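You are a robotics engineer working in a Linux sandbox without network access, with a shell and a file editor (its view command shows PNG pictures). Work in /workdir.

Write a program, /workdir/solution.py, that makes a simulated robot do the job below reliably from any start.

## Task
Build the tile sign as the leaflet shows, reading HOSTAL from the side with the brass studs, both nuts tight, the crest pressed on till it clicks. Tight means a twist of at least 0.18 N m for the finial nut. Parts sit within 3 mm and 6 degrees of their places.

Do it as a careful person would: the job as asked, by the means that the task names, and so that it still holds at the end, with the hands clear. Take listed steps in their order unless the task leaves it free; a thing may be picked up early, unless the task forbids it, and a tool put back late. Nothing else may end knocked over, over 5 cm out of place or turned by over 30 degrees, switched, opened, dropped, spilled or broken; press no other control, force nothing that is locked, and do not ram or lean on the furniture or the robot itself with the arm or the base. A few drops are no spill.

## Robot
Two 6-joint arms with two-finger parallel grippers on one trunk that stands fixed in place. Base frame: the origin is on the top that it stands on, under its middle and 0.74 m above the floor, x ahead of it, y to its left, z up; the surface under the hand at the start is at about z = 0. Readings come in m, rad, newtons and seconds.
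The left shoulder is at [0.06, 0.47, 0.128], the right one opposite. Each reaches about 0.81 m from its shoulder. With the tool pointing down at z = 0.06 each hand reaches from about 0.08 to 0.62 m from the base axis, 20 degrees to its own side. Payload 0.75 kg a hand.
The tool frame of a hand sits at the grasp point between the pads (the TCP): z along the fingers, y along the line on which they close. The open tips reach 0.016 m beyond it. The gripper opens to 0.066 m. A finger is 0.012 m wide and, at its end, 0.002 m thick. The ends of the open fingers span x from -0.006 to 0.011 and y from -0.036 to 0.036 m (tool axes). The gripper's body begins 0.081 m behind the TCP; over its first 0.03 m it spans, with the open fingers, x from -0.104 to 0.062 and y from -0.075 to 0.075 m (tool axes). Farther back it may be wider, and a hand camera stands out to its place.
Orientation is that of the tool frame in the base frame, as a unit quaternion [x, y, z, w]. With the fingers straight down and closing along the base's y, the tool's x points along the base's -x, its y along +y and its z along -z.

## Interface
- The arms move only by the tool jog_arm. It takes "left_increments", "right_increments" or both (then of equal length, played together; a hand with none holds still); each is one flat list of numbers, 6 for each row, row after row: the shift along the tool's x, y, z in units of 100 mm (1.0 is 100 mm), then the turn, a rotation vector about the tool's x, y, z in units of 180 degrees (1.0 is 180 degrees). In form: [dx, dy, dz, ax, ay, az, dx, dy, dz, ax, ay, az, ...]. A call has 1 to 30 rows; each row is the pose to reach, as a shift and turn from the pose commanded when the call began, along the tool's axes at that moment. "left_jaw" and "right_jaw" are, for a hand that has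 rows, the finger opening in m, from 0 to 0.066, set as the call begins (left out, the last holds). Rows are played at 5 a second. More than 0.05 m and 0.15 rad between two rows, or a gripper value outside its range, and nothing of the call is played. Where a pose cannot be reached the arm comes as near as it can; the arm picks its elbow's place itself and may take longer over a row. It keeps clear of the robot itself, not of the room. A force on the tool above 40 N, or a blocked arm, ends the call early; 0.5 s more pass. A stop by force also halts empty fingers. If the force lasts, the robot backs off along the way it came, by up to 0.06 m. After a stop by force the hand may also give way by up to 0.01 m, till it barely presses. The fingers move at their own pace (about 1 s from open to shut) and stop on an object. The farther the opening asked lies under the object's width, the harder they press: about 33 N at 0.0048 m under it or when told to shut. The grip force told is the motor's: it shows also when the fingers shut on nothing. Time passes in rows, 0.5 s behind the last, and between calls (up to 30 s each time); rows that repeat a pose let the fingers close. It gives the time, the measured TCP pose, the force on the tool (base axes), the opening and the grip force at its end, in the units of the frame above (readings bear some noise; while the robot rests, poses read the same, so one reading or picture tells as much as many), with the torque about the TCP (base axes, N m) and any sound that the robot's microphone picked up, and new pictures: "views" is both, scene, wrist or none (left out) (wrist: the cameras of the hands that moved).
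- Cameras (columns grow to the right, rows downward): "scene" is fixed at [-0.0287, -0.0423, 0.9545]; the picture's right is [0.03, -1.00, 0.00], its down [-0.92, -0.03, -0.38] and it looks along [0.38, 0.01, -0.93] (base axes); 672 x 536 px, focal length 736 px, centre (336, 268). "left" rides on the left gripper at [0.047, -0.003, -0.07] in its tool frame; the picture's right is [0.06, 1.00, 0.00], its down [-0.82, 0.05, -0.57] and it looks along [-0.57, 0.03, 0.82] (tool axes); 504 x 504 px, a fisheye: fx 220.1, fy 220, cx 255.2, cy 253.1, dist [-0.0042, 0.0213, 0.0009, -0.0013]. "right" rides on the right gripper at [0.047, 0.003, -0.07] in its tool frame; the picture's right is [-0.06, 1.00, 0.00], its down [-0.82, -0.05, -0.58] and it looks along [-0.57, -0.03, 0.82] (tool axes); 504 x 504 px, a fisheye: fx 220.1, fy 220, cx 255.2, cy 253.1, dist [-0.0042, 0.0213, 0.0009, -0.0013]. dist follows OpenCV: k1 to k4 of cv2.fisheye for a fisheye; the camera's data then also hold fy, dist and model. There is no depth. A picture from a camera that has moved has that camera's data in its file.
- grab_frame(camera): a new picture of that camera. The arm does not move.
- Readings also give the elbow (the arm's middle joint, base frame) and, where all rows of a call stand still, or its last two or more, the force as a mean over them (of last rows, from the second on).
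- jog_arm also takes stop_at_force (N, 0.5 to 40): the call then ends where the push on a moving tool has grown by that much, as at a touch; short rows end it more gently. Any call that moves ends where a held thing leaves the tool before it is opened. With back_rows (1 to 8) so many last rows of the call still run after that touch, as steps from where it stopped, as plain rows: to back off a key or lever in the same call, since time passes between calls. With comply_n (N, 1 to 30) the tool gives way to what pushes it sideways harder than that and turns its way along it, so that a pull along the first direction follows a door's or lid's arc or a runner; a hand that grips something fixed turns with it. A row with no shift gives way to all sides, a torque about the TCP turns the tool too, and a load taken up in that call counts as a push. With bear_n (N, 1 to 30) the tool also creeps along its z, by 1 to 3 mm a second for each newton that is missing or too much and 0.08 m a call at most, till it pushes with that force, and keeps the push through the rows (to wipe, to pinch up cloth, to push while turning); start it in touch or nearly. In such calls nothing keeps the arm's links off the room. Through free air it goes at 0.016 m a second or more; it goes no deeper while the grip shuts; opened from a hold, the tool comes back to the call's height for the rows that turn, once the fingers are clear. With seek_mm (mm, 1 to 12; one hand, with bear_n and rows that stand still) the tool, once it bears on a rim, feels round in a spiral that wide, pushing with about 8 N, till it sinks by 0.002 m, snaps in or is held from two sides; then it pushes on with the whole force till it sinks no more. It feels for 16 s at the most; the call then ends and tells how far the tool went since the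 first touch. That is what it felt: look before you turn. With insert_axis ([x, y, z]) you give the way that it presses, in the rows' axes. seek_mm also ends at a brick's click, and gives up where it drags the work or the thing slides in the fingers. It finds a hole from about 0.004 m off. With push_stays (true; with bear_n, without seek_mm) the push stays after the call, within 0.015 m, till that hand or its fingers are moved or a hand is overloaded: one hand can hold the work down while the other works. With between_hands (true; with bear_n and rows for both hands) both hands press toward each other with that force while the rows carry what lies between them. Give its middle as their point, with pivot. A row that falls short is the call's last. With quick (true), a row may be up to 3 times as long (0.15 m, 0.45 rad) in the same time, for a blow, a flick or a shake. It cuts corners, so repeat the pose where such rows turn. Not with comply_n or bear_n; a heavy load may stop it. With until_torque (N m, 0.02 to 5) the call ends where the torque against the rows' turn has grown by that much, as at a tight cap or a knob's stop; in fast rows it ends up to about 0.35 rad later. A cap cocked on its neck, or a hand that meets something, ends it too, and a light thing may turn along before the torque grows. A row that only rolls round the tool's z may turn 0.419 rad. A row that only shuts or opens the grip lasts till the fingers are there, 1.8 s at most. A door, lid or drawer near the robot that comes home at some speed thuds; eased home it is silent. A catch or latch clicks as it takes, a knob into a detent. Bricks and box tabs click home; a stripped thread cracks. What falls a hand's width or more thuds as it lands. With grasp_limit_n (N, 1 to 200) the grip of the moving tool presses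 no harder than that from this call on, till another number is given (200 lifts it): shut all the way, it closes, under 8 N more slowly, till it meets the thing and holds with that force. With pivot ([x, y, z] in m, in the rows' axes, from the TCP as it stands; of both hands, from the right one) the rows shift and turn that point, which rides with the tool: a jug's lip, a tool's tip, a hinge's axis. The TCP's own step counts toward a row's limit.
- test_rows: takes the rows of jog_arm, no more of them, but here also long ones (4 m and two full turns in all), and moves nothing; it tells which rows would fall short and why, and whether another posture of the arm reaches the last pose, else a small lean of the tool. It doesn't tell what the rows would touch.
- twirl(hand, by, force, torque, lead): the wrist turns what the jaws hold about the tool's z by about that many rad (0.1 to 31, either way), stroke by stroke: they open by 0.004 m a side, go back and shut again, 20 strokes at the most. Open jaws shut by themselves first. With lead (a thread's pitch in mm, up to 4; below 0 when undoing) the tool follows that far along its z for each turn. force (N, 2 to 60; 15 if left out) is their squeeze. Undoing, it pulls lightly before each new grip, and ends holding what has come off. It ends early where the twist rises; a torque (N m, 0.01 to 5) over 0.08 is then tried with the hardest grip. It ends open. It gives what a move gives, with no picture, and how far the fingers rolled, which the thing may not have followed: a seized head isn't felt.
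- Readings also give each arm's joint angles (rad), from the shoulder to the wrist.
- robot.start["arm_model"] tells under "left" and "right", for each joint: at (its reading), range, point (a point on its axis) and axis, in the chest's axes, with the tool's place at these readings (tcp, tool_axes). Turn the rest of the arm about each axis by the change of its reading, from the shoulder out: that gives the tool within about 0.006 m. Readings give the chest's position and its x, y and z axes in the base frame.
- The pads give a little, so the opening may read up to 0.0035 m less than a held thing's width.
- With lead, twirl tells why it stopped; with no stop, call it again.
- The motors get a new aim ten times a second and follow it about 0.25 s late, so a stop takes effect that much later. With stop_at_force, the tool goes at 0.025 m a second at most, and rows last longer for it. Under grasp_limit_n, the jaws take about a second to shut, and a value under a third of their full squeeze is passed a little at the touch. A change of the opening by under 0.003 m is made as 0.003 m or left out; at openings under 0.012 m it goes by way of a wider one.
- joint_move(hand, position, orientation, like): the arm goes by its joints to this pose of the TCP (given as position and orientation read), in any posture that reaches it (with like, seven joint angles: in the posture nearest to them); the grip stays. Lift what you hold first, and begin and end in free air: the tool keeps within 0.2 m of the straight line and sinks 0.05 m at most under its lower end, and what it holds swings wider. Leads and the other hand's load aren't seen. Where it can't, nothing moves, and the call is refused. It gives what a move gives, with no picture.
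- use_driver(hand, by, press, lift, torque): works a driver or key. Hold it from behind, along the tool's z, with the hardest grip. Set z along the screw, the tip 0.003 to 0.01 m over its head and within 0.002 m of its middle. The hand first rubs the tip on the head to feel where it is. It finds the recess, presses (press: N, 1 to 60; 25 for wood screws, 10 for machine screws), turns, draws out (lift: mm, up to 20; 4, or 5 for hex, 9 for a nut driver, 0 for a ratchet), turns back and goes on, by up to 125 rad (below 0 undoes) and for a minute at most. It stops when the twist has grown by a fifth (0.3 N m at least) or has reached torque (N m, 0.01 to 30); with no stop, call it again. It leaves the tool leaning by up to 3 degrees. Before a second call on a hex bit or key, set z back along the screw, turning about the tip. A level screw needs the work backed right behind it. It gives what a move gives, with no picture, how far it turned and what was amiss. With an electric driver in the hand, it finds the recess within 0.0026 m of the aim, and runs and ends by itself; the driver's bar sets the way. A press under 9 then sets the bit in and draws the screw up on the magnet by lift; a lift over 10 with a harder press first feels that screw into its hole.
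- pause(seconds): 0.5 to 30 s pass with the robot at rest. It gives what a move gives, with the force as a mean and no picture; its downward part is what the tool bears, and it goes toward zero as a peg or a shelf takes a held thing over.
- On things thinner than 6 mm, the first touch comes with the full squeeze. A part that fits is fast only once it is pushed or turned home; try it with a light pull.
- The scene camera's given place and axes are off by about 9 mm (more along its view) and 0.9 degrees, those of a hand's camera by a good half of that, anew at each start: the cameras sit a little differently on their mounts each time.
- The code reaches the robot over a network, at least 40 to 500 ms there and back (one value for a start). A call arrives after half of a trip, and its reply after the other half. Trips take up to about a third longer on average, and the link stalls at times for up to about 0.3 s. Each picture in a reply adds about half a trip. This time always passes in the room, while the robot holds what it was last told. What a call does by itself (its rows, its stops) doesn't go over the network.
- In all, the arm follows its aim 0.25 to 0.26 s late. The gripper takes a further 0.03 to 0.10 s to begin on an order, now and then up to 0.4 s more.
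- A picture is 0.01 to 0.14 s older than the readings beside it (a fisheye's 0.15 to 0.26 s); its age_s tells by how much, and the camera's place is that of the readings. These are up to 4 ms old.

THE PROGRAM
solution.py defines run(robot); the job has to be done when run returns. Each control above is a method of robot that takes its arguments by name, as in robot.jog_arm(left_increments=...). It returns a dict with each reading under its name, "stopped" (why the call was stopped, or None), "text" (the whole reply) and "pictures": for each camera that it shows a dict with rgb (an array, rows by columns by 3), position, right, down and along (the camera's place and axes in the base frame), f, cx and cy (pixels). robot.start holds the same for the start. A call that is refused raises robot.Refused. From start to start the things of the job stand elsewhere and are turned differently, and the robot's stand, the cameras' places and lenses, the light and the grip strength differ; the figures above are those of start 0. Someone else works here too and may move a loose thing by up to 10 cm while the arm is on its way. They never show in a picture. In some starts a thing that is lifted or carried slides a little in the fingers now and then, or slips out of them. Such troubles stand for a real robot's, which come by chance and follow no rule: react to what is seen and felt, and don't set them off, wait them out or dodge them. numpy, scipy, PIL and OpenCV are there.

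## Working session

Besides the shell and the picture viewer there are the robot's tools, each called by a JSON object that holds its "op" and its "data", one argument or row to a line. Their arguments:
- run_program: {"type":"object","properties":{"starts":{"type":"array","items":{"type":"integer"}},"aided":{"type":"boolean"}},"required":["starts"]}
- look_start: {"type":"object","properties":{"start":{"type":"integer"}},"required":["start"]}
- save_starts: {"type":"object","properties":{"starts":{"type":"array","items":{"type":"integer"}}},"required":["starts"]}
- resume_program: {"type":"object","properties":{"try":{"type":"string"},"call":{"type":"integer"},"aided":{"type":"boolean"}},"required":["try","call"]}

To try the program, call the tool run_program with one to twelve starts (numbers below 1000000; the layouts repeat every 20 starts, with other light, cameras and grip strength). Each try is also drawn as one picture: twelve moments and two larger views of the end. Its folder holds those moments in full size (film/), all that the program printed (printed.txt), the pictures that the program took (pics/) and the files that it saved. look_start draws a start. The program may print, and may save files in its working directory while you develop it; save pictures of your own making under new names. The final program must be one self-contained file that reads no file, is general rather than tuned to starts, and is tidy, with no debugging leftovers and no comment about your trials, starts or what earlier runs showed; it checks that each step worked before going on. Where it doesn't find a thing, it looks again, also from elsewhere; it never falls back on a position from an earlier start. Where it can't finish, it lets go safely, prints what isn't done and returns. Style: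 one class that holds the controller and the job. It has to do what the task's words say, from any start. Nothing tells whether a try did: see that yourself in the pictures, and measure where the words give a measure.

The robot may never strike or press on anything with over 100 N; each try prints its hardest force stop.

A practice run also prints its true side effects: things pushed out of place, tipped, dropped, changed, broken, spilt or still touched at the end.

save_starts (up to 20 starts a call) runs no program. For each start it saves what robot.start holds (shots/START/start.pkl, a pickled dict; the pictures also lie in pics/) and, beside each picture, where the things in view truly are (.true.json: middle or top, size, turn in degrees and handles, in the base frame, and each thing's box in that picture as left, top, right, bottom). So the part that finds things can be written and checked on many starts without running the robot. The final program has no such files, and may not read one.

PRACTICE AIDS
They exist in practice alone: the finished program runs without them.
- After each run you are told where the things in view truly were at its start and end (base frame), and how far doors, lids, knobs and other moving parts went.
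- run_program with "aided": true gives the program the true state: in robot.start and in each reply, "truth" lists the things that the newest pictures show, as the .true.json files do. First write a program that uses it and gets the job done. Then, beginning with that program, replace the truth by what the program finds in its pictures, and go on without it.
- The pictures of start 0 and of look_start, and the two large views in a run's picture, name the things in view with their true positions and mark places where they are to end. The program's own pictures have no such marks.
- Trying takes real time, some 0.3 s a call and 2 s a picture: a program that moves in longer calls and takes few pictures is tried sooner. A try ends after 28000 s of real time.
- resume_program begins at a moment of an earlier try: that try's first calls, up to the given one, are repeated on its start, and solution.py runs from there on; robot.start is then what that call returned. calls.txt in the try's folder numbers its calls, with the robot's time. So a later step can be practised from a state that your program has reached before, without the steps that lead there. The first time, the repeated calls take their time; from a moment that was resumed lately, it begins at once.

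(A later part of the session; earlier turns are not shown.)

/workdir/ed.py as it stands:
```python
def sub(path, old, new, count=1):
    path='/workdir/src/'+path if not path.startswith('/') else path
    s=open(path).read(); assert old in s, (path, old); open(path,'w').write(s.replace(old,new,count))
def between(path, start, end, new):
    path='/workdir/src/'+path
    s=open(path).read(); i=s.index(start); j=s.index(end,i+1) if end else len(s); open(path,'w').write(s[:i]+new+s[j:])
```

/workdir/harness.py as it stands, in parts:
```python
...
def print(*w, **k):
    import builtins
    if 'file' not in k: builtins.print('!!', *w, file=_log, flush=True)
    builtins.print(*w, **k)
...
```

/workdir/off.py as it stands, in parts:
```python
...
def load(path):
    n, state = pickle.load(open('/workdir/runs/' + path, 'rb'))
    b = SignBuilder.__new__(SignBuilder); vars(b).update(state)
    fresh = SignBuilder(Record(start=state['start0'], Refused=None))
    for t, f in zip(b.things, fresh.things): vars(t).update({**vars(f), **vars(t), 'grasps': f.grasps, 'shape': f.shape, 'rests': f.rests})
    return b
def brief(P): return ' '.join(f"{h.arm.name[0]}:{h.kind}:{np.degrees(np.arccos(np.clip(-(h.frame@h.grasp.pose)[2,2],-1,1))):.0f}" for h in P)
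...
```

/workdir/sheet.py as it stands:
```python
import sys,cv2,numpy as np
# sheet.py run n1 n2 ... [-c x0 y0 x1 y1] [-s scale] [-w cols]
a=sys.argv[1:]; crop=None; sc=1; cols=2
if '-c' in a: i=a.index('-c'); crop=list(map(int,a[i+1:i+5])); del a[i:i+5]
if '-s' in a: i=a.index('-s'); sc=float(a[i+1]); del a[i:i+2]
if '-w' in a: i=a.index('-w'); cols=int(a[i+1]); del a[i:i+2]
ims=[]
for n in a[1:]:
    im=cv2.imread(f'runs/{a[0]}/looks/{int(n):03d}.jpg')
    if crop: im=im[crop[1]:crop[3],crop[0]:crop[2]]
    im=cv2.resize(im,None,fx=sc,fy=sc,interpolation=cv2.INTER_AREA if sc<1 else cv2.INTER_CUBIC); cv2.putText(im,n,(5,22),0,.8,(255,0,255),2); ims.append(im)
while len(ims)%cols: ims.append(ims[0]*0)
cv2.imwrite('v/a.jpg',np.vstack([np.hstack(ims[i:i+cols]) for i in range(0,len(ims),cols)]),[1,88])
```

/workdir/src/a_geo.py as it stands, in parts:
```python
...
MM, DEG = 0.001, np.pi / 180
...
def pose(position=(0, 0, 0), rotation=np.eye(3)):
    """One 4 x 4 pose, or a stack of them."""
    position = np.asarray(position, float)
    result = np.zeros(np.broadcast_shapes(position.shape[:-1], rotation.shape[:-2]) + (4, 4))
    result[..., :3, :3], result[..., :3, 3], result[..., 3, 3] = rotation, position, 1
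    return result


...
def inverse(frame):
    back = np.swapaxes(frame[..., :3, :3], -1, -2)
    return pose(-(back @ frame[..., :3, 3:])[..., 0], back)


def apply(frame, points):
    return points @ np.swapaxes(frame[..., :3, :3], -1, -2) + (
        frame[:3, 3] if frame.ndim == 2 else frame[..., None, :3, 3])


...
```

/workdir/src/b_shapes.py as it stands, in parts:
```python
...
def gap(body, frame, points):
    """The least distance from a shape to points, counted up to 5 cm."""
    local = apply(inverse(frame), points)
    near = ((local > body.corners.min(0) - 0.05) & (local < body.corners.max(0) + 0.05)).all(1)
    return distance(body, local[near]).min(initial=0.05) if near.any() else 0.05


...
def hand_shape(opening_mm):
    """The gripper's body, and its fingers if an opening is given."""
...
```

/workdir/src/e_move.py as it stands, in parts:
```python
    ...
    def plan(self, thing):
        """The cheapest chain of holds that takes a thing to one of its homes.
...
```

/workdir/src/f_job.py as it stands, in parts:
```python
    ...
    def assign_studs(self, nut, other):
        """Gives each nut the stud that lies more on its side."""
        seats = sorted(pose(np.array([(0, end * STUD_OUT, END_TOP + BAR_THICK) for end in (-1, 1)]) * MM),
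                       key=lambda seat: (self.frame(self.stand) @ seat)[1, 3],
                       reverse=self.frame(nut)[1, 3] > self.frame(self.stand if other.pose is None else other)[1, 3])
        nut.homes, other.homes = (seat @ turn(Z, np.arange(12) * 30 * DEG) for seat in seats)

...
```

{"op": "run_program", "data": {
  "starts": [57,56,50,59,62,65,67,78]
}}

```text
start 57: the program ran to its end; ended at 1113 s after 661 calls; force stops 0; side effects: none; picture: runs/030_start57/film.png
truly, at the start (base frame, m): sign stand middle [0.353, 0.002, 0.067], turned -87.0 degrees; blue letter tile middle [0.338, 0.341, 0.05], turned -87.0 degrees; yellow letter tile middle [0.414, -0.251, 0.05], turned -87.0 degrees; green letter tile middle [0.368, -0.338, 0.05], turned -87.0 degrees; orange letter tile middle [0.292, 0.254, 0.05], turned -87.0 degrees; red letter tile middle [0.392, 0.259, 0.05], turned -87.0 degrees; purple letter tile middle [0.314, -0.255, 0.05], turned -87.0 degrees; top bar middle [0.243, -0.003, 0.032], turned -87.0 degrees; finial nut middle [0.194, 0.089, 0.027], turned 95.0 degrees; finial nut middle [0.474, -0.038, 0.027], turned 171.0 degrees; flower crest middle [0.476, 0.037, 0.022], turned -137.0 degrees; beige work board middle [0.348, 0.001, 0.013], turned -87.0 degrees; tile sign leaflet middle [0.64, 0.0, 0.133], turned -90.0 degrees
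truly, at the end (base frame, m): sign stand middle [0.353, 0.002, 0.067], turned -88.0 degrees; blue letter tile middle [0.347, 0.142, 0.066], turned -87.0 degrees; yellow letter tile middle [0.349, 0.086, 0.066], turned -87.0 degrees; green letter tile middle [0.351, 0.029, 0.066], turned -88.0 degrees; orange letter tile middle [0.354, -0.027, 0.066], turned -88.0 degrees; red letter tile middle [0.357, -0.083, 0.066], turned -88.0 degrees; purple letter tile middle [0.358, -0.138, 0.066], turned -88.0 degrees; top bar middle [0.354, 0.001, 0.114], turned -88.0 degrees; finial nut middle [0.345, 0.178, 0.125], turned 60.0 degrees; finial nut middle [0.36, -0.175, 0.125], turned 97.0 degrees; flower crest middle [0.354, 0.001, 0.145], turned 92.0 degrees
The sign is built.
calls 661 looks 143 real 783

start 56: the program ran to its end; ended at 1012 s after 602 calls; force stops 0; side effects: none; picture: runs/030_start56/film.png
truly, at the start (base frame, m): sign stand middle [0.366, 0.012, 0.067], turned -89.0 degrees; blue letter tile middle [0.363, 0.352, 0.05], turned -89.0 degrees; yellow letter tile middle [0.418, -0.243, 0.05], turned -89.0 degrees; green letter tile middle [0.369, -0.328, 0.05], turned -89.0 degrees; orange letter tile middle [0.313, 0.266, 0.05], turned -89.0 degrees; red letter tile middle [0.413, 0.267, 0.05], turned -89.0 degrees; purple letter tile middle [0.318, -0.244, 0.05], turned -89.0 degrees; top bar middle [0.256, 0.011, 0.032], turned -89.0 degrees; finial nut middle [0.492, -0.061, 0.027], turned 19.0 degrees; finial nut middle [0.215, 0.075, 0.027], turned 163.0 degrees; flower crest middle [0.431, -0.334, 0.022], turned 134.0 degrees; beige work board middle [0.361, 0.012, 0.013], turned -89.0 degrees; tile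 sign leaflet middle [0.64, 0.0, 0.133], turned -90.0 degrees
truly, at the end (base frame, m): sign stand middle [0.366, 0.012, 0.067], turned -89.0 degrees; blue letter tile middle [0.364, 0.152, 0.066], turned -89.0 degrees; yellow letter tile middle [0.364, 0.097, 0.066], turned -89.0 degrees; green letter tile middle [0.365, 0.041, 0.066], turned -90.0 degrees; orange letter tile middle [0.366, -0.016, 0.066], turned -88.0 degrees; red letter tile middle [0.366, -0.071, 0.066], turned -90.0 degrees; purple letter tile middle [0.367, -0.128, 0.066], turned -90.0 degrees; top bar middle [0.366, 0.012, 0.114], turned -90.0 degrees; finial nut middle [0.367, -0.165, 0.125], turned -79.0 degrees; finial nut middle [0.364, 0.189, 0.125], turned -167.0 degrees; flower crest middle [0.366, 0.012, 0.145], turned 90.0 degrees
The sign is built.
calls 602 looks 136 real 713

start 50: the program ran to its end; ended at 1323 s after 642 calls; force stops 0; side effects: none; picture: runs/030_start50/film.png
truly, at the start (base frame, m): sign stand middle [0.345, 0.081, 0.067], turned -91.0 degrees; blue letter tile middle [0.35, 0.421, 0.05], turned -91.0 degrees; yellow letter tile middle [0.392, -0.174, 0.05], turned -91.0 degrees; green letter tile middle [0.341, -0.259, 0.05], turned -91.0 degrees; orange letter tile middle [0.299, 0.337, 0.05], turned -91.0 degrees; red letter tile middle [0.399, 0.336, 0.05], turned -91.0 degrees; purple letter tile middle [0.292, -0.173, 0.05], turned -91.0 degrees; top bar middle [0.235, 0.083, 0.032], turned -91.0 degrees; finial nut middle [0.422, 0.087, 0.027], turned 177.0 degrees; finial nut middle [0.203, -0.18, 0.027], turned 113.0 degrees; flower crest middle [0.434, -0.126, 0.022], turned -117.0 degrees; beige work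 board middle [0.34, 0.081, 0.013], turned -91.0 degrees; tile sign leaflet middle [0.635, 0.018, 0.133], turned -91.0 degrees
truly, at the end (base frame, m): sign stand middle [0.344, 0.082, 0.067], turned -91.0 degrees; blue letter tile middle [0.347, 0.221, 0.066], turned -91.0 degrees; yellow letter tile middle [0.346, 0.166, 0.066], turned -91.0 degrees; green letter tile middle [0.345, 0.11, 0.066], turned -91.0 degrees; orange letter tile middle [0.344, 0.054, 0.066], turned -91.0 degrees; red letter tile middle [0.344, -0.003, 0.066], turned -90.0 degrees; purple letter tile middle [0.342, -0.058, 0.066], turned -91.0 degrees; top bar middle [0.344, 0.082, 0.113], turned -91.0 degrees; finial nut middle [0.347, 0.258, 0.125], turned -48.0 degrees; finial nut middle [0.342, -0.095, 0.125], turned 91.0 degrees; flower crest middle [0.344, 0.082, 0.145], turned 89.0 degrees; beige work board middle [0.34, 0.081, 0.013], turned -91.0 degrees
The sign is built.
calls 642 looks 135 real 874

start 59: the program ran to its end; ended at 1111 s after 596 calls; force stops 0; side effects: none; picture: runs/030_start59/film.png
truly, at the start (base frame, m): sign stand middle [0.302, 0.009, 0.067], turned -89.0 degrees; blue letter tile middle [0.347, 0.328, 0.05], turned -90.0 degrees; yellow letter tile middle [0.398, -0.267, 0.05], turned -90.0 degrees; green letter tile middle [0.348, -0.352, 0.05], turned -90.0 degrees; orange letter tile middle [0.297, 0.243, 0.05], turned -90.0 degrees; red letter tile middle [0.397, 0.243, 0.05], turned -90.0 degrees; purple letter tile middle [0.298, -0.267, 0.05], turned -90.0 degrees; top bar middle [0.238, -0.012, 0.032], turned -90.0 degrees; finial nut middle [0.377, 0.136, 0.027], turned -116.0 degrees; finial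 nut middle [0.397, 0.061, 0.027], turned -178.0 degrees; flower crest middle [0.457, -0.22, 0.022], turned -171.0 degrees; beige work board middle [0.343, -0.012, 0.013], turned -90.0 degrees; tile sign leaflet middle [0.629, 0.002, 0.133], turned -88.0 degrees
truly, at the end (base frame, m): sign stand middle [0.302, 0.009, 0.067], turned -89.0 degrees; blue letter tile middle [0.3, 0.149, 0.066], turned -90.0 degrees; yellow letter tile middle [0.301, 0.092, 0.066], turned -89.0 degrees; green letter tile middle [0.302, 0.037, 0.066], turned -89.0 degrees; orange letter tile middle [0.302, -0.02, 0.066], turned -90.0 degrees; red letter tile middle [0.303, -0.076, 0.066], turned -89.0 degrees; purple letter tile middle [0.303, -0.131, 0.066], turned -89.0 degrees; top bar middle [0.301, 0.008, 0.114], turned -89.0 degrees; finial nut middle [0.3, 0.186, 0.125], turned -3.0 degrees; finial nut middle [0.303, -0.168, 0.125], turned -85.0 degrees; flower crest middle [0.301, 0.008, 0.145], turned 91.0 degrees; beige work board middle [0.343, -0.012, 0.013], turned -90.0 degrees
The sign is built.
calls 596 looks 141 real 796

start 62: the program ran to its end; ended at 1008 s after 558 calls; force stops 0; side effects: none; picture: runs/030_start62/film.png
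truly, at the start (base frame, m): sign stand middle [0.342, 0.027, 0.067], turned -93.0 degrees; blue letter tile middle [0.357, 0.367, 0.05], turned -93.0 degrees; yellow letter tile middle [0.381, -0.23, 0.05], turned -93.0 degrees; green letter tile middle [0.327, -0.313, 0.05], turned -93.0 degrees; orange letter tile middle [0.303, 0.284, 0.05], turned -93.0 degrees; red letter tile middle [0.403, 0.279, 0.05], turned -93.0 degrees; purple letter tile middle [0.281, -0.226, 0.05], turned -93.0 degrees; top bar middle [0.232, 0.032, 0.032], turned -93.0 degrees; finial nut middle [0.283, 0.209, 0.027], turned 3.0 degrees; finial nut middle [0.317, -0.256, 0.027], turned -60.0 degrees; flower crest middle [0.448, -0.162, 0.022], turned 63.0 degrees; beige work board middle [0.337, 0.027, 0.013], turned -93.0 degrees; tile sign leaflet middle [0.644, 0.066, 0.133], turned -89.0 degrees
truly, at the end (base frame, m): sign stand middle [0.342, 0.027, 0.067], turned -93.0 degrees; blue letter tile middle [0.348, 0.167, 0.066], turned -93.0 degrees; yellow letter tile middle [0.346, 0.111, 0.066], turned -93.0 degrees; green letter tile middle [0.343, 0.055, 0.066], turned -92.0 degrees; orange letter tile middle [0.341, -0.001, 0.066], turned -93.0 degrees; red letter tile middle [0.338, -0.057, 0.066], turned -93.0 degrees; purple letter tile middle [0.336, -0.112, 0.066], turned -93.0 degrees; top bar middle [0.342, 0.027, 0.114], turned -92.0 degrees; finial nut middle [0.35, 0.204, 0.125], turned -34.0 degrees; finial nut middle [0.334, -0.15, 0.125], turned 5.0 degrees; flower crest middle [0.342, 0.027, 0.145], turned 88.0 degrees; beige work board middle [0.337, 0.027, 0.013], turned -93.0 degrees
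The sign is built.
calls 558 looks 131 real 723

start 65: the program ran to its end; ended at 1079 s after 647 calls; force stops 0; side effects: none; picture: runs/030_start65/film.png
truly, at the start (base frame, m): sign stand middle [0.329, 0.082, 0.067], turned -93.0 degrees; blue letter tile middle [0.349, 0.421, 0.05], turned -93.0 degrees; yellow letter tile middle [0.363, -0.176, 0.05], turned -93.0 degrees; green letter tile middle [0.308, -0.258, 0.05], turned -93.0 degrees; orange letter tile middle [0.294, 0.339, 0.05], turned -93.0 degrees; red letter tile middle [0.394, 0.333, 0.05], turned -93.0 degrees; purple letter tile middle [0.263, -0.17, 0.05], turned -93.0 degrees; top bar middle [0.219, 0.088, 0.032], turned -93.0 degrees; finial nut middle [0.473, 0.295, 0.027], turned -91.0 degrees; finial nut middle [0.413, -0.18, 0.027], turned -142.0 degrees; flower crest middle [0.406, 0.109, 0.022], turned -102.0 degrees; beige work board middle [0.324, 0.082, 0.013], turned -93.0 degrees; tile sign leaflet middle [0.636, 0.116, 0.133], turned -88.0 degrees
truly, at the end (base frame, m): sign stand middle [0.328, 0.082, 0.067], turned -93.0 degrees; blue letter tile middle [0.337, 0.221, 0.066], turned -94.0 degrees; yellow letter tile middle [0.334, 0.165, 0.066], turned -93.0 degrees; green letter tile middle [0.33, 0.11, 0.066], turned -93.0 degrees; orange letter tile middle [0.327, 0.053, 0.066], turned -93.0 degrees; red letter tile middle [0.323, -0.002, 0.066], turned -93.0 degrees; purple letter tile middle [0.32, -0.057, 0.066], turned -93.0 degrees; top bar middle [0.329, 0.082, 0.114], turned -93.0 degrees; finial nut middle [0.339, 0.258, 0.125], turned -126.0 degrees; finial nut middle [0.318, -0.095, 0.125], turned -139.0 degrees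; flower crest middle [0.329, 0.082, 0.145], turned 86.0 degrees; beige work board middle [0.323, 0.082, 0.013], turned -93.0 degrees
The sign is built.
calls 647 looks 139 real 760

start 67: the program ran to its end; ended at 1201 s after 693 calls; force stops 0; side effects: none; picture: runs/030_start67/film.png
truly, at the start (base frame, m): sign stand middle [0.363, -0.035, 0.067], turned -91.0 degrees; blue letter tile middle [0.367, 0.305, 0.05], turned -91.0 degrees; yellow letter tile middle [0.41, -0.291, 0.05], turned -91.0 degrees; green letter tile middle [0.359, -0.375, 0.05], turned -91.0 degrees; orange letter tile middle [0.316, 0.22, 0.05], turned -91.0 degrees; red letter tile middle [0.416, 0.219, 0.05], turned -91.0 degrees; purple letter tile middle [0.31, -0.29, 0.05], turned -91.0 degrees; top bar middle [0.253, -0.034, 0.032], turned -91.0 degrees; finial nut middle [0.227, 0.237, 0.027], turned -49.0 degrees; finial nut middle [0.478, 0.052, 0.027], turned 67.0 degrees; flower crest middle [0.507, -0.29, 0.021], turned 101.0 degrees; beige work board middle [0.358, -0.035, 0.013], turned -91.0 degrees; tile sign leaflet middle [0.64, 0.0, 0.133], turned -90.0 degrees
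truly, at the end (base frame, m): sign stand middle [0.363, -0.035, 0.067], turned -91.0 degrees; blue letter tile middle [0.365, 0.105, 0.066], turned -91.0 degrees; yellow letter tile middle [0.364, 0.049, 0.066], turned -91.0 degrees; green letter tile middle [0.363, -0.007, 0.066], turned -91.0 degrees; orange letter tile middle [0.363, -0.064, 0.066], turned -91.0 degrees; red letter tile middle [0.362, -0.119, 0.066], turned -91.0 degrees; purple letter tile middle [0.361, -0.175, 0.066], turned -90.0 degrees; top bar middle [0.364, -0.034, 0.113], turned 89.0 degrees; finial nut middle [0.365, 0.142, 0.125], turned -99.0 degrees; finial nut middle [0.361, -0.212, 0.125], turned 128.0 degrees; flower crest middle [0.364, -0.034, 0.145], turned 90.0 degrees; beige work board middle [0.358, -0.035, 0.013], turned -91.0 degrees
first nut: the first nut is not where it was seen
second nut: the fingers slid off the second nut
The sign is built.
calls 693 looks 162 real 837

start 78: the program ran to its end; ended at 1295 s after 731 calls; force stops 0; side effects: none; picture: runs/030_start78/film.png
truly, at the start (base frame, m): sign stand middle [0.346, -0.081, 0.067], turned -88.0 degrees; blue letter tile middle [0.333, 0.259, 0.05], turned -88.0 degrees; yellow letter tile middle [0.406, -0.334, 0.05], turned -88.0 degrees; green letter tile middle [0.36, -0.421, 0.05], turned -88.0 degrees; orange letter tile middle [0.286, 0.172, 0.05], turned -88.0 degrees; red letter tile middle [0.386, 0.176, 0.05], turned -88.0 degrees; purple letter tile middle [0.306, -0.338, 0.05], turned -88.0 degrees; top bar middle [0.236, -0.085, 0.032], turned -88.0 degrees; finial nut middle [0.458, 0.149, 0.027], turned 113.0 degrees; finial nut middle [0.345, -0.54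, 0.011], turned 112.0 degrees; flower crest middle [0.445, 0.008, 0.022], turned 89.0 degrees; beige work board middle [0.341, -0.081, 0.013], turned -88.0 degrees; tile sign leaflet middle [0.641, -0.108, 0.133], turned -92.0 degrees
truly, at the end (base frame, m): sign stand middle [0.346, -0.081, 0.067], turned -88.0 degrees; blue letter tile middle [0.34, 0.059, 0.066], turned -88.0 degrees; yellow letter tile middle [0.342, 0.004, 0.066], turned -87.0 degrees; green letter tile middle [0.345, -0.052, 0.066], turned -88.0 degrees; orange letter tile middle [0.347, -0.109, 0.066], turned -88.0 degrees; red letter tile middle [0.349, -0.164, 0.066], turned -88.0 degrees; purple letter tile middle [0.351, -0.221, 0.066], turned -87.0 degrees; top bar middle [0.346, -0.08, 0.114], turned -88.0 degrees; finial nut middle [0.339, 0.096, 0.125], turned 58.0 degrees; finial nut middle [0.352, -0.258, 0.125], turned -25.0 degrees; flower crest middle [0.346, -0.08, 0.145], turned 92.0 degrees; beige work board middle [0.341, -0.081, 0.013], turned -88.0 degrees
first nut: the fingers slid off the first nut
second nut: the fingers missed the second nut
The sign is built.
calls 731 looks 154 real 857
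```

```bash
cd /workdir; grep -n -B22 -A3 '!! second nut' runs/030_start67/log.txt | sed 's/  */ /g' | cut -c1-150; echo ......; grep -n -B8 -A3 '!! first nut' runs/030_start67/log.txt | sed 's/  */ /g' | cut -c1-150
```

```text
752- #585 jaws l 42.0 -> 42.0 0.0N
753- #586 roll l -2.75 -> -2.765 T-0.03
754- #587 look145 l stand:94/117 secon:76/96 second nut@[ 0.2 176.9 98.8][0.3 0.3 0. ]
755- #588 reach l by[-1.1 2.5 -1.1] err[-0.6 -0.7 -0.8][0.1 0.1 0.8] F[ 3.3 -3.2 0.6]
756- #589 reach l by[0.6 0.7 0.8] err[ 0.1 0.9 -0.6][0. 0.3 0.4] F[ 1.9 -2.5 0.4]
757- #590 jaws l 0.0 -> 25.2 33.5N
758- #591 roll l -2.70 -> -2.742 T0.33
759- #592 roll l -2.66 -> -2.704 T0.25
760- #593 roll l -2.62 -> -2.654 T0.23
761- #594 roll l -2.58 -> -2.614 T0.24
762- #595 roll l -2.54 -> -2.579 T0.23
763- #596 roll l -2.50 -> -2.541 T0.24
764- #597 roll l -2.46 -> -2.498 T0.29
765- #598 roll l -2.42 -> -2.453 T0.27
766- #599 roll l -2.38 -> -2.419 T0.27
767- #600 roll l -2.34 -> -2.385 T0.27
768- #601 roll l -2.30 -> -2.338 T0.28
769- #602 roll l -2.26 -> -2.301 T0.3
770- #603 roll l -2.22 -> -2.257 T0.29
771- #604 roll l -2.18 -> -2.222 T0.33
772- #605 roll l -2.14 -> -2.176 T0.36
773- #606 jaws l 42.0 -> 42.0 0.0N
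774:!! second nut: the fingers slid off the second nut
775- #608 jaws l 60.0 -> 59.9 0.1N
776- #609 reach l by[ 0.5 -0.3 55. ] err[0.8 0.3 3.2][-0.3 -0.3 -1. ] F[ 0.2 -0.1 -1.7]
777- #611 jaws l 66.0 -> 65.8 0.1N
......
486- plan first nut r:start:3 r:goal:0
487- #376 travel l to[217. 362.2 253.6] q[-34. -32. 114. -4. 96. -34.] droop[ 1. -1.8 14.9 -3.4 -4. 1.3]
488- #377 jaws r 44.0 -> 43.7 0.1N
489- #378 travel r to[253.6 10. 75.9] q[67. 34. 67. -4. 79. 56.] droop[ 5.4 12.4 20.4 0.9 -2.4 -0.7]
490- #379 look95 r stand:95/225 first:0/69
491- refit 0.00/69
492- refit 0.00/69
493- refit 0.10/91
494:!! first nut: the first nut is not where it was seen
495- #382 jaws r 61.7 -> 61.6 0.0N
496- #383 reach r by[-2. -0.1 55. ] err[ 2.7 1.4 -3.5][-0.3 0.1 -0.4] F[-0.2 -1.1 -2. ]
497- #384 jaws l 66.0 -> 66.1 0.1N
```

```bash
cd /workdir; grep -n -B24 -A45 '!! first nut' runs/030_start78/log.txt | sed 's/  */ /g' | grep -v "find \|refit" | cut -c1-130; echo ......; grep -n -B18 -A3 '!! second nut' runs/030_start78/log.txt | sed 's/  */ /g' | cut -c1-150
```

```text
526- #443 ** jog_arm {'stopped': 'stopped in row 9 (left hand): the torque grew by the amount asked; the commanded pose is now the
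527- #443 roll l 2.75 -> 0.018 T-0.11
528- #444 jaws l 42.0 -> 42.2 0.0N
529- #445 roll l -2.75 -> -2.754 T0.01
530- #446 look104 l stand:100/96 first:82/100 first nut@[ -0. 177.1 97.7][-0. -0.1 0.1]
531- #447 reach l by[-1. 3.7 -0.3] err[ 0.7 -1.7 -1.2][-0.3 -0.2 0.7] F[ 2.1 -3.5 1.1]
532- #448 reach l by[-0.7 1.7 1.2] err[-0. 2.4 -0.3][0.2 0.1 0.2] F[-0.3 -0.1 0.2]
533- #449 reach l by[ 0. -2.4 0.3] err[ 0.7 -1.8 -1. ][-0.1 0.1 -0.5] F[-1.8 2.7 -0.9]
534- #450 reach l by[-0.7 1.8 1. ] err[ 0.1 -1.2 1.6][-0.1 -0.2 0.3] F[ 2.1 -3.5 0.9]
535- #451 reach l by[-0.1 1.2 -1.6] err[-1.2 1.1 -0.7][0. 0. 0.] F[ 2.7 -3.2 -0.5]
536- #452 jaws l 0.0 -> 25.2 27.9N
537- #453 roll l -2.69 -> -2.721 T0.14
538- #454 roll l -2.65 -> -2.673 T0.15
539- #455 roll l -2.61 -> -2.635 T0.16
540- #456 roll l -2.57 -> -2.599 T0.18
541- #457 roll l -2.53 -> -2.563 T0.3
542- #458 roll l -2.49 -> -2.521 T0.32
543- #459 roll l -2.45 -> -2.484 T0.33
544- #460 roll l -2.41 -> -2.449 T0.38
545- #461 roll l -2.37 -> -2.409 T0.31
546- #462 roll l -2.33 -> -2.363 T0.31
547- #463 roll l -2.29 -> -2.324 T0.29
548- #464 roll l -2.25 -> -2.284 T0.26
549- #465 jaws l 42.0 -> 42.2 0.0N
550:!! first nut: the fingers slid off the first nut
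551- #467 jaws l 60.2 -> 60.2 0.1N
552- #468 reach l by[ 0.5 -0.3 55. ] err[-1.5 1.2 0.2][ 0.3 0.3 -0.8] F[-0.1 -0.1 -1.9]
553- #470 jaws l 66.0 -> 66.0 0.0N
554- #471 jaws r 66.0 -> 65.6 0.1N
555- plan first nut l:start:0 l:goal:0
556- #472 jaws l 44.0 -> 44.0 0.2N
557- #473 travel l to[344.2 97. 185.8] q[-53. 22. 68. 0. 90. 7.] droop[-2.7 21.7 7.1 2.7 -6.3 -6.7]
558- #474 look105 l stand:94/145 first:79/72 first nut@[ 0. 177.1 97.7][-0. -0.1 0.1]
559- #475 reach l by[ 0.6 0.5 -27.4] err[-0.9 2.6 -2. ][ 0.4 0.5 -0.2] F[ 0.7 -0.7 0.6]
560- #476 look106 l stand:97/100 first:89/81 first nut@[ 0. 177.1 97.7][-0. -0.1 0.1]
561- #477 reach l by[ 1. -2.6 -19.8] err[-1.6 -1.1 4.7][-0.4 -0.3 0.1] F[ 0.5 -1.2 0.7]
562- #478 reach l by[ 1.6 1.1 -4.7] err[ 1. 1.5 -2.1][ 0.3 0.2 -0. ] F[-0.3 0.7 0.5]
563- #479 reach l by[-1. -1.5 -3.9] err[ 1. -0.8 2.7][ 0. -0.1 0.1] F[0.7 0.1 0.7]
564- #480 reach l by[-1. 0.8 -2.7] err[-0.2 -1.4 -1.7][-0.3 -0.3 -0. ] F[ 3.4 -3.7 0.1]
565- #481 reach l by[0.2 1.4 1.7] err[ 0.4 2.1 -0.5][ 0.2 0.2 -0.1] F[-0.2 0.2 -2.3]
566- #482 reach l by[-0.4 -2.1 0.5] err[-0.7 -0.6 -0.8][-0.2 0.2 -0. ] F[-1.9 3.6 -0.5]
567- #483 jaws l 0.0 -> 25.0 27.6N
568- #484 ** jog_arm {'stopped': 'stopped in row 2 (left hand): the torque grew by the amount asked; the commanded pose is now the
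569- #484 roll l 2.75 -> 0.169 T-0.28
570- #485 jaws l 42.0 -> 42.2 0.0N
571- #486 roll l -2.75 -> -2.749 T-0.04
572- #487 look107 l stand:100/54 first:80/99 first nut@[ 0. 177.1 97.3][-0. 0. -0.]
573- #488 reach l by[-1.1 4.6 0.3] err[ 0.7 0.8 -1. ][-0.2 0.3 1. ] F[ 2.1 -4. 0.2]
574- #489 reach l by[-0.7 -0.8 1. ] err[-2.4 -0.5 -0.6][0.2 0.1 0. ] F[-0.2 0. -1.3]
575- #490 reach l by[2.4 0.5 0.6] err[1.9 0. 1.7][-0.1 -0.2 -0.1] F[-0.6 0.2 -1.2]
576- #491 reach l by[-1.9 -0. -1.7] err[ 0.1 -1.7 0.7][-0.3 -0.3 0.5] F[ 1.9 -2. 0.6]
577- #492 reach l by[-0.1 1.7 -0.7] err[0. 0.8 0.7][-0. 0.2 -0.3] F[ 2. -2.7 0.1]
578- #493 jaws l 0.0 -> 25.2 27.8N
579- #494 roll l -2.68 -> -2.704 T0.17
580- #495 roll l -2.64 -> -2.664 T0.18
581- #496 roll l -2.60 -> -2.627 T0.14
582- #497 roll l -2.56 -> -2.582 T0.13
583- #498 roll l -2.52 -> -2.538 T0.13
584- #499 roll l -2.48 -> -2.504 T0.21
585- #500 roll l -2.44 -> -2.468 T0.33
586- #501 roll l -2.40 -> -2.428 T0.34
587- #502 roll l -2.36 -> -2.391 T0.38
588- #503 jaws l 42.8 -> 42.8 0.1N
589- #504 reach l by[ 0.3 0.1 55. ] err[ 0.7 1.7 -2.9][ 0.3 0.1 -0. ] F[-0.3 1.3 -1.9]
590- #505 look108 l stand:100/117 first:91/80 first nut@[ -0. 177.1 97.3][ 0.1 0.1 -0. ]
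591-== second nut at call 505 clock 863.7 real 597
592- #507 travel l to[219.2 361.5 254.4] q[-35. -31. 115. 0. 96. -32.] droop[ 1. -0.6 5.8 -1.2 0.9 -3.6]
593- #508 travel r to[ 330.9 -491.2 118.3] q[ 20. -28. 151. -56. 47. 71.] droop[-15.6 10.6 -3.5 13.7 -7.1 -29.8]
594- #509 look109 r first nut@[ -0. 177.1 97.3][ 0.1 0.1 -0. ]
595- #510 travel r to[ 385.1 -606.9 76.4] q[-43. 19. 104. 37. 86. -39.] droop[ 4.2 19.6 1.2 -7.9 -4.1 7.6]
......
632- #528 look115 l stand:92/233 secon:90/40 second nut@[-79.4 39.9 303.1][-43.6 86. 39.4]
633- #529 jaws l 44.0 -> 42.8 0.1N
634- #530 travel l to[319.2 22.2 315.1] q[-39. 24. 82. -94. 87. -11.] droop[ 1.6 15.8 6.1 10.8 -1.1 0.8]
635- refit 1.00/23
636- refit 1.00/25
637- #531 look116 l secon:100/25 second nut@[-80.9 37.4 304.5][-43. 86.6 38.6]
638- #532 reach l by[-20.4 -27.4 -0.3] err[ 0.2 -2.6 -1.7][ 0.4 0.6 -0.2] F[-0.9 1.5 -0.3]
639- refit 0.92/36
640- refit 0.92/36
641- refit 0.91/35
642- #533 look117 l secon:89/36 second nut@[-81.1 37.5 304.5][-42.6 86.9 38.2]
643- #534 reach l by[-12.4 -15.3 3.3] err[-1.1 1. -1.9][ 0.2 -0. 0.2] F[-1.9 2.8 -0.8]
644- #535 reach l by[-2.6 -5.6 2.6] err[ 5.3 3.2 -1.5][-0.1 -0.1 0.5] F[-3. 8.6 -1.5]
645- #536 reach l by[-5.3 -3.2 1.5] err[4.7 2.1 1.3][-0.1 0.1 0.7] F[ 2.6 3.6 -2. ]
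646- #537 reach l by[-4.7 -2.1 -1.3] err[3.7 2. 1.4][-0.2 0.1 0.2] F[-0.3 7. -0.5]
647- #538 reach l by[-3.7 -2. -1.4] err[3.7 1.6 1.2][-0.3 -0.2 0.3] F[ 5.6 4.1 -0.8]
648- #539 reach l by[-3.7 -1.6 -1.2] err[3.5 1.5 1.2][-0. 0.1 0.5] F[ 5.3 4.9 -1.1]
649- #540 jaws l 0.0 -> 36.9 28.1N
650:!! second nut: the fingers missed the second nut
651- #542 jaws l 54.9 -> 54.7 0.0N
652- #543 reach l by[32. 44.6 -4.1] err[-17.6 -9.2 -3.6][ 0.1 0. -1.9] F[ 3. -3. -0.5]
653- #545 jaws r 0.0 -> 25.2 28.1N
```

```bash
cd /workdir; sed -n '596,633p;653,700p' runs/030_start78/log.txt | sed 's/  */ /g' | grep -v "find \|refit" | cut -c1-150; python sheet.py 030_start78 113 114 115 117 -c 200 150 850 760 -s 0.8 -w 2
```

```text
 #511 look110 r stand:88/115 first nut@[ 0. 177.1 97.3][ 0.1 0.1 -0. ]
 #513 travel r to[ 394.7 -486. 108.6] q[ 19. 17. 106. -38. 93. 95.] droop[-3.4 18.1 4.2 1.3 0.4 -1.7]
 #514 look111 r first nut@[ 0. 177.1 97.3][ 0.1 0.1 -0. ]
 plan second nut r:start:17 r:air:61 l:air:82 l:board:0 r:board:0 r:goal:0
 #515 jaws r 44.0 -> 43.7 0.0N
 #516 travel r to[ 360.9 -514.1 79.5] q[ 1. -2. 125. -18. 63. 106.] droop[-1.4 10.7 1.1 -1.5 0.9 -2.5]
 #517 look112 r secon:57/61
 #518 reach r by[ -3.7 -4.2 -28.6] err[-0.8 -0.8 -2.6][ 0.1 0.3 -0.3] F[0.9 0. 0.2]
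 #519 look113 r secon:64/61
 #520 reach r by[ -0. -7. -18.4] err[-0.6 1.2 1. ][-0. -0.1 0.3] F[1.3 0.5 0.3]
 #521 reach r by[ 0.6 -3.4 -6.6] err[-0.3 -0.1 0.5][ 0.1 0.1 -0. ] F[-0.1 0.2 0.1]
 #522 jaws r 0.0 -> 25.2 27.4N
 #523 reach r by[ 0. 0. 40.] err[ 0.6 -0.4 -0.4][-0. -0.2 -0.6] F[-1.3 1. -2.9]
 plan second nut r:start:21 r:air:43 l:air:92 l:board:0 r:board:0 r:goal:0
 #525 travel r to[272. -39.6 322.5] q[66. -2. 84. -9. 58. 13.] droop[-0.8 -1.8 24.5 -1.5 -5. 4.6]
 #526 look114 r stand:93/206 secon:75/44 second nut@[-78.2 41.9 301.1][-42.3 82.7 40.8]
 #527 travel l to[303.4 39.6 354.2] q[-54. -6. 88. -24. 44. -48.] droop[-8.5 22.5 5.3 13.8 5. -9.4]
 #528 look115 l stand:92/233 secon:90/40 second nut@[-79.4 39.9 303.1][-43.6 86. 39.4]
 #529 jaws l 44.0 -> 42.8 0.1N
 #545 jaws r 0.0 -> 25.2 28.1N
 #546 jaws l 66.0 -> 66.0 0.0N
 plan second nut r:start:44 r:air:41 l:air:98 l:board:0 r:board:0 r:goal:0
 #548 travel l to[215.4 351.6 251.3] q[-35. -31. 115. 0. 96. -31.] droop[-6.3 22. 1. 1.4 3.4 -8.7]
 #549 travel r to[285.5 -89.8 276.2] q[ 58. -10. 102. 0. 50. 17.] droop[ 3.1 15.5 0.1 -1.5 12.4 0.4]
 #550 look118 r stand:90/341 secon:74/43 second nut@[-69.4 -6.2 252.6][-29.1 94.7 39.9]
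 #551 travel l to[298.2 27.5 307.9] q[-60. -2. 93. -12. 38. -95.] droop[ 6.5 14.1 12.6 -1.7 10.4 5.2]
 #552 look119 l stand:96/140 secon:97/35 second nut@[-71.3 -8.8 252.8][-29.1 95.4 39.6]
 #553 jaws l 44.0 -> 43.9 0.0N
 #555 travel l to[332.1 -40.1 248.3] q[-42. 45. 58. -96. 94. 5.] droop[ 0.2 24. 13.7 10.3 0.9 4.4]
 #556 look120 l second nut@[-71.7 -8.9 254.1][-29.1 95.6 39.6]
 #557 reach l by[-14.9 -15.8 13.7] err[ 0.1 -0.5 -2.2][ 0.4 0.7 -0.1] F[ 0.9 0.9 -1.6]
 #558 look121 l secon:87/30 second nut@[-71.9 -9. 254.2][-29.2 95.5 39.9]
 #559 reach l by[-15.4 -15.4 5. ] err[ 0.3 -0.2 2.9][-0.4 -0.4 0.1] F[-0.4 0.1 -1. ]
 #560 reach l by[-4.3 -4.2 -2.1] err[1.1 1.4 1.9][-0.1 -0.2 0. ] F[-3.5 3. -0.6]
 #561 reach l by[-1.1 -1.4 -1.9] err[-0.9 -0.5 -0.7][ 0. -0. 0.2] F[ 1.2 -0.7 -0.1]
 #562 jaws l 0.0 -> 24.8 28.9N
 #563 jaws r 43.2 -> 43.2 0.1N
 #564 reach r by[-18.7 -30.9 41.5] err[-0.1 -2.5 -0.4][ 0.3 0.2 -0.4] F[ 1. 0.1 -1.2]
 #565 travel r to[ 217.4 -359.9 249.5] q[ 33. -31. 115. 1. 99. 35.] droop[ 9.5 -8.4 17.4 0.4 -6. 6.8]
 plan second nut l:start:97 l:board:0 r:board:0 r:goal:0
 #567 travel l to[217.1 -43.3 73.2] q[-73. 40. 58. 0. 81. -34.] droop[-0.6 21.4 8.9 -2.2 6. 2.8]
 #568 look122 l stand:100/231 secon:79/70 second nut@[-132.5 41.8 40.1][-0.5 -0.8 51.9]
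 #569 reach l by[ 1.9 0.2 -28.7] err[ 1. 0.3 -0.8][ 0. -0.1 0.2] F[ 0.5 -0.5 0.6]
 #570 reach l by[-1. -0.3 -7.2] err[ 0.4 -1. 0.4][-0.2 0.1 -0. ] F[ 0.2 -0.5 0.7]
 #571 reach l by[-0.4 1. -6.4] err[-0.6 -0.6 2.7][-0.2 -0.3 -0.1] F[ 0. 1. 10.7]
 #572 jaws l 42.8 -> 42.8 0.1N
 #573 reach l by[ 1.3 0.3 55. ] err[ 1.5 -0.3 -2.4][ 0.4 -0.1 0.1] F[-0.4 0.4 -1.5]
 #574 look123 l stand:100/365 secon:79/81
 plan second nut r:start:3 r:goal:0
 #575 travel l to[215.2 361.9 250.3] q[-35. -31. 115. 1. 96. -32.] droop[ -6.2 -11.4 26.6 -1.7 -9.5 -3.1]
 #576 jaws r 44.0 -> 43.2 0.1N
 #577 travel r to[226.8 -42.8 77.2] q[ 68. 25. 82. 2. 78. -17.] droop[-2.2 20.7 6.4 2.9 3.3 -3.9]
 #578 look124 r stand:100/193 secon:81/83
 #579 reach r by[ -7.8 1.4 -16.9] err[ 0.7 0.7 -0.1][ 0.1 -0.2 -0. ] F[ 1.6 3.8 -0.2]
 #580 look125 r stand:100/145 secon:83/84
 #581 reach r by[ -1.4 -1.6 -22.6] err[-1.9 -1. 1.2][-0.3 0. -0.1] F[ 0.2 -0.2 1.1]
 #582 reach r by[ 1.7 0.9 -7.2] err[-0.8 0.7 -0.5][ 0.1 -0.2 0.1] F[-0.2 -0.5 0.8]
 #583 jaws r 0.0 -> 24.5 27.8N
 #584 reach r by[ 0. 0. 40.] err[ 1.5 -0.6 -2.4][0. 0.3 0.3] F[ 0.2 0.6 -3.2]
 plan second nut r:start:3 r:goal:0
 #585 travel r to[ 363.3 -253.2 165.1] q[35. 3. 99. 0. 80. 4.] droop[ 4.4 20.2 4. 0. 4.1 7. ]
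 #586 look126 r stand:95/219 secon:74/66 second nut@[ 0.7 -175.4 133.8][ 0.5 -1.4 -0.2]
 #587 reach r by[-0.2 -1.5 -4.8] err[-0.1 -0.8 -0.8][ 0.1 0.2 -0. ] F[-3.4 -1.3 -2.4]
```

View /workdir/v/a.jpg

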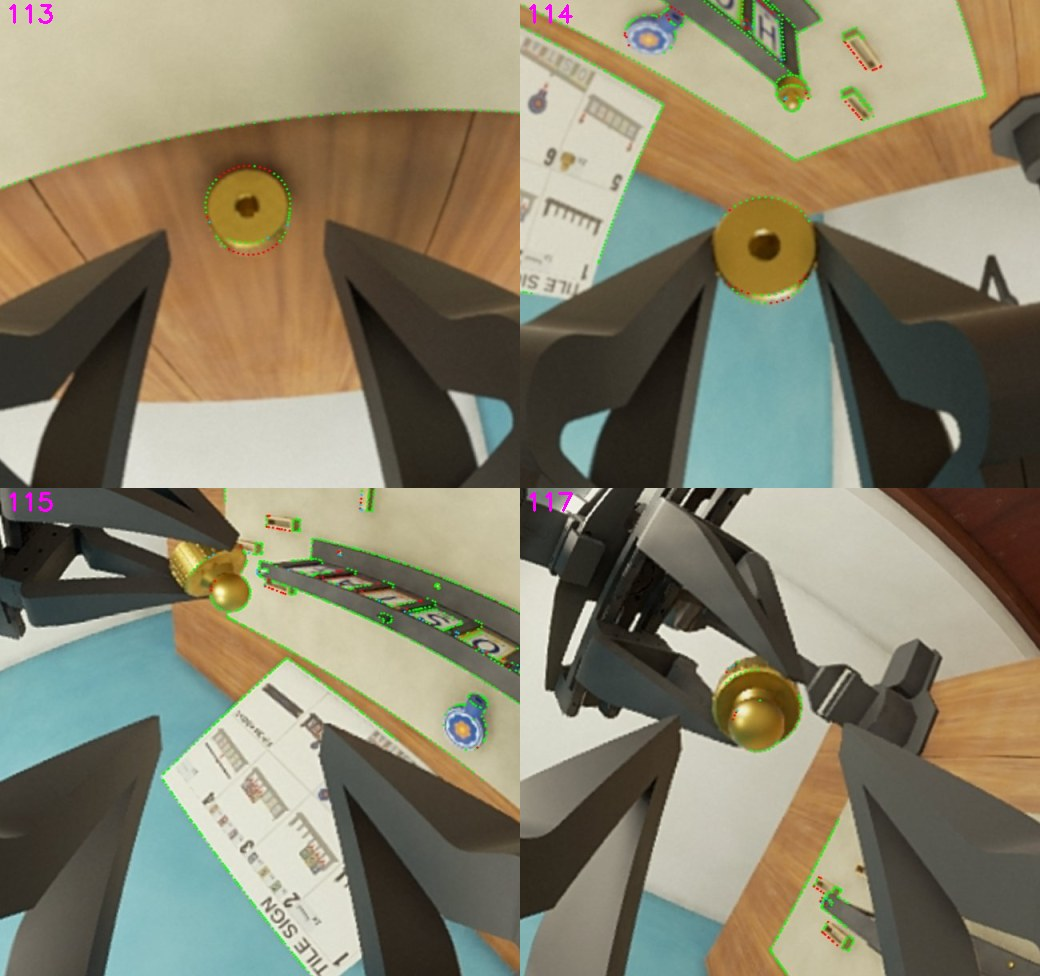

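```bash
cd /workdir; cat > /tmp/e.py <<'E'
from ed import *
between('e_move.py','''        first, second = (hand_shape(round(min(grasp.width''','    def lift_for','''        for spare in ((0, 18), (0, 0), (18, 0)):
            first, second = (hand_shape(min(round(grasp.width / MM) + extra, 66))
                             for grasp, extra in zip((giving, taking), spare))
            points = apply(inverse(giving.pose) @ taking.pose, second.points)
            body = second.points[:, 2] < -0.06
            if gap(first, pose(), points[~body]) < 3.5 * MM or gap(first, pose(), points[body]) < 0.025:
                return False
        return True

''')
E
PYTHONPATH=. python /tmp/e.py; cat > t37.py <<'E'
from off import *
import re
for f in sorted(glob.glob('runs/030_*/ck_H.pkl')+glob.glob('runs/02[5-8]_start3[38]/ck_H.pkl')):
    b=load(f[5:]); print(f[5:16],end=': ')
    for t in [*b.tiles,*b.nuts,b.crest]:
        if t in b.nuts: b.assign_studs(t,b.nuts[t is b.nuts[0]])
        t0=time.time()
        try: P=b.plan(t)
        except RuntimeError as e: print('FAIL',t.name,end='; '); continue
        if any(h.kind=='air' for h in P): print(t.name,brief(P),f'{time.time()-t0:.1f}s',end='; ')
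    print()
E
python t37.py
```

```text
025_start33: second nut l:start:20 l:air:68 r:air:61 r:board:30 r:board:0 r:goal:0 1.5s; 
025_start38: second nut r:start:13 r:air:50 l:air:91 l:board:30 r:board:30 r:board:30 r:board:0 r:goal:0 5.8s; 
028_start38: FAIL second nut; 
030_start50: crest r:start:25 r:air:58 l:air:71 l:goal:0 1.1s; 
030_start56: 
030_start57: 
030_start59: crest r:start:25 r:air:53 l:air:67 l:goal:30 1.4s; 
030_start62: FAIL second nut; 
030_start65: 
030_start67: 
030_start78: second nut r:start:12 r:air:45 l:air:93 l:board:30 r:board:30 r:board:30 r:board:0 r:goal:0 5.1s; 
```

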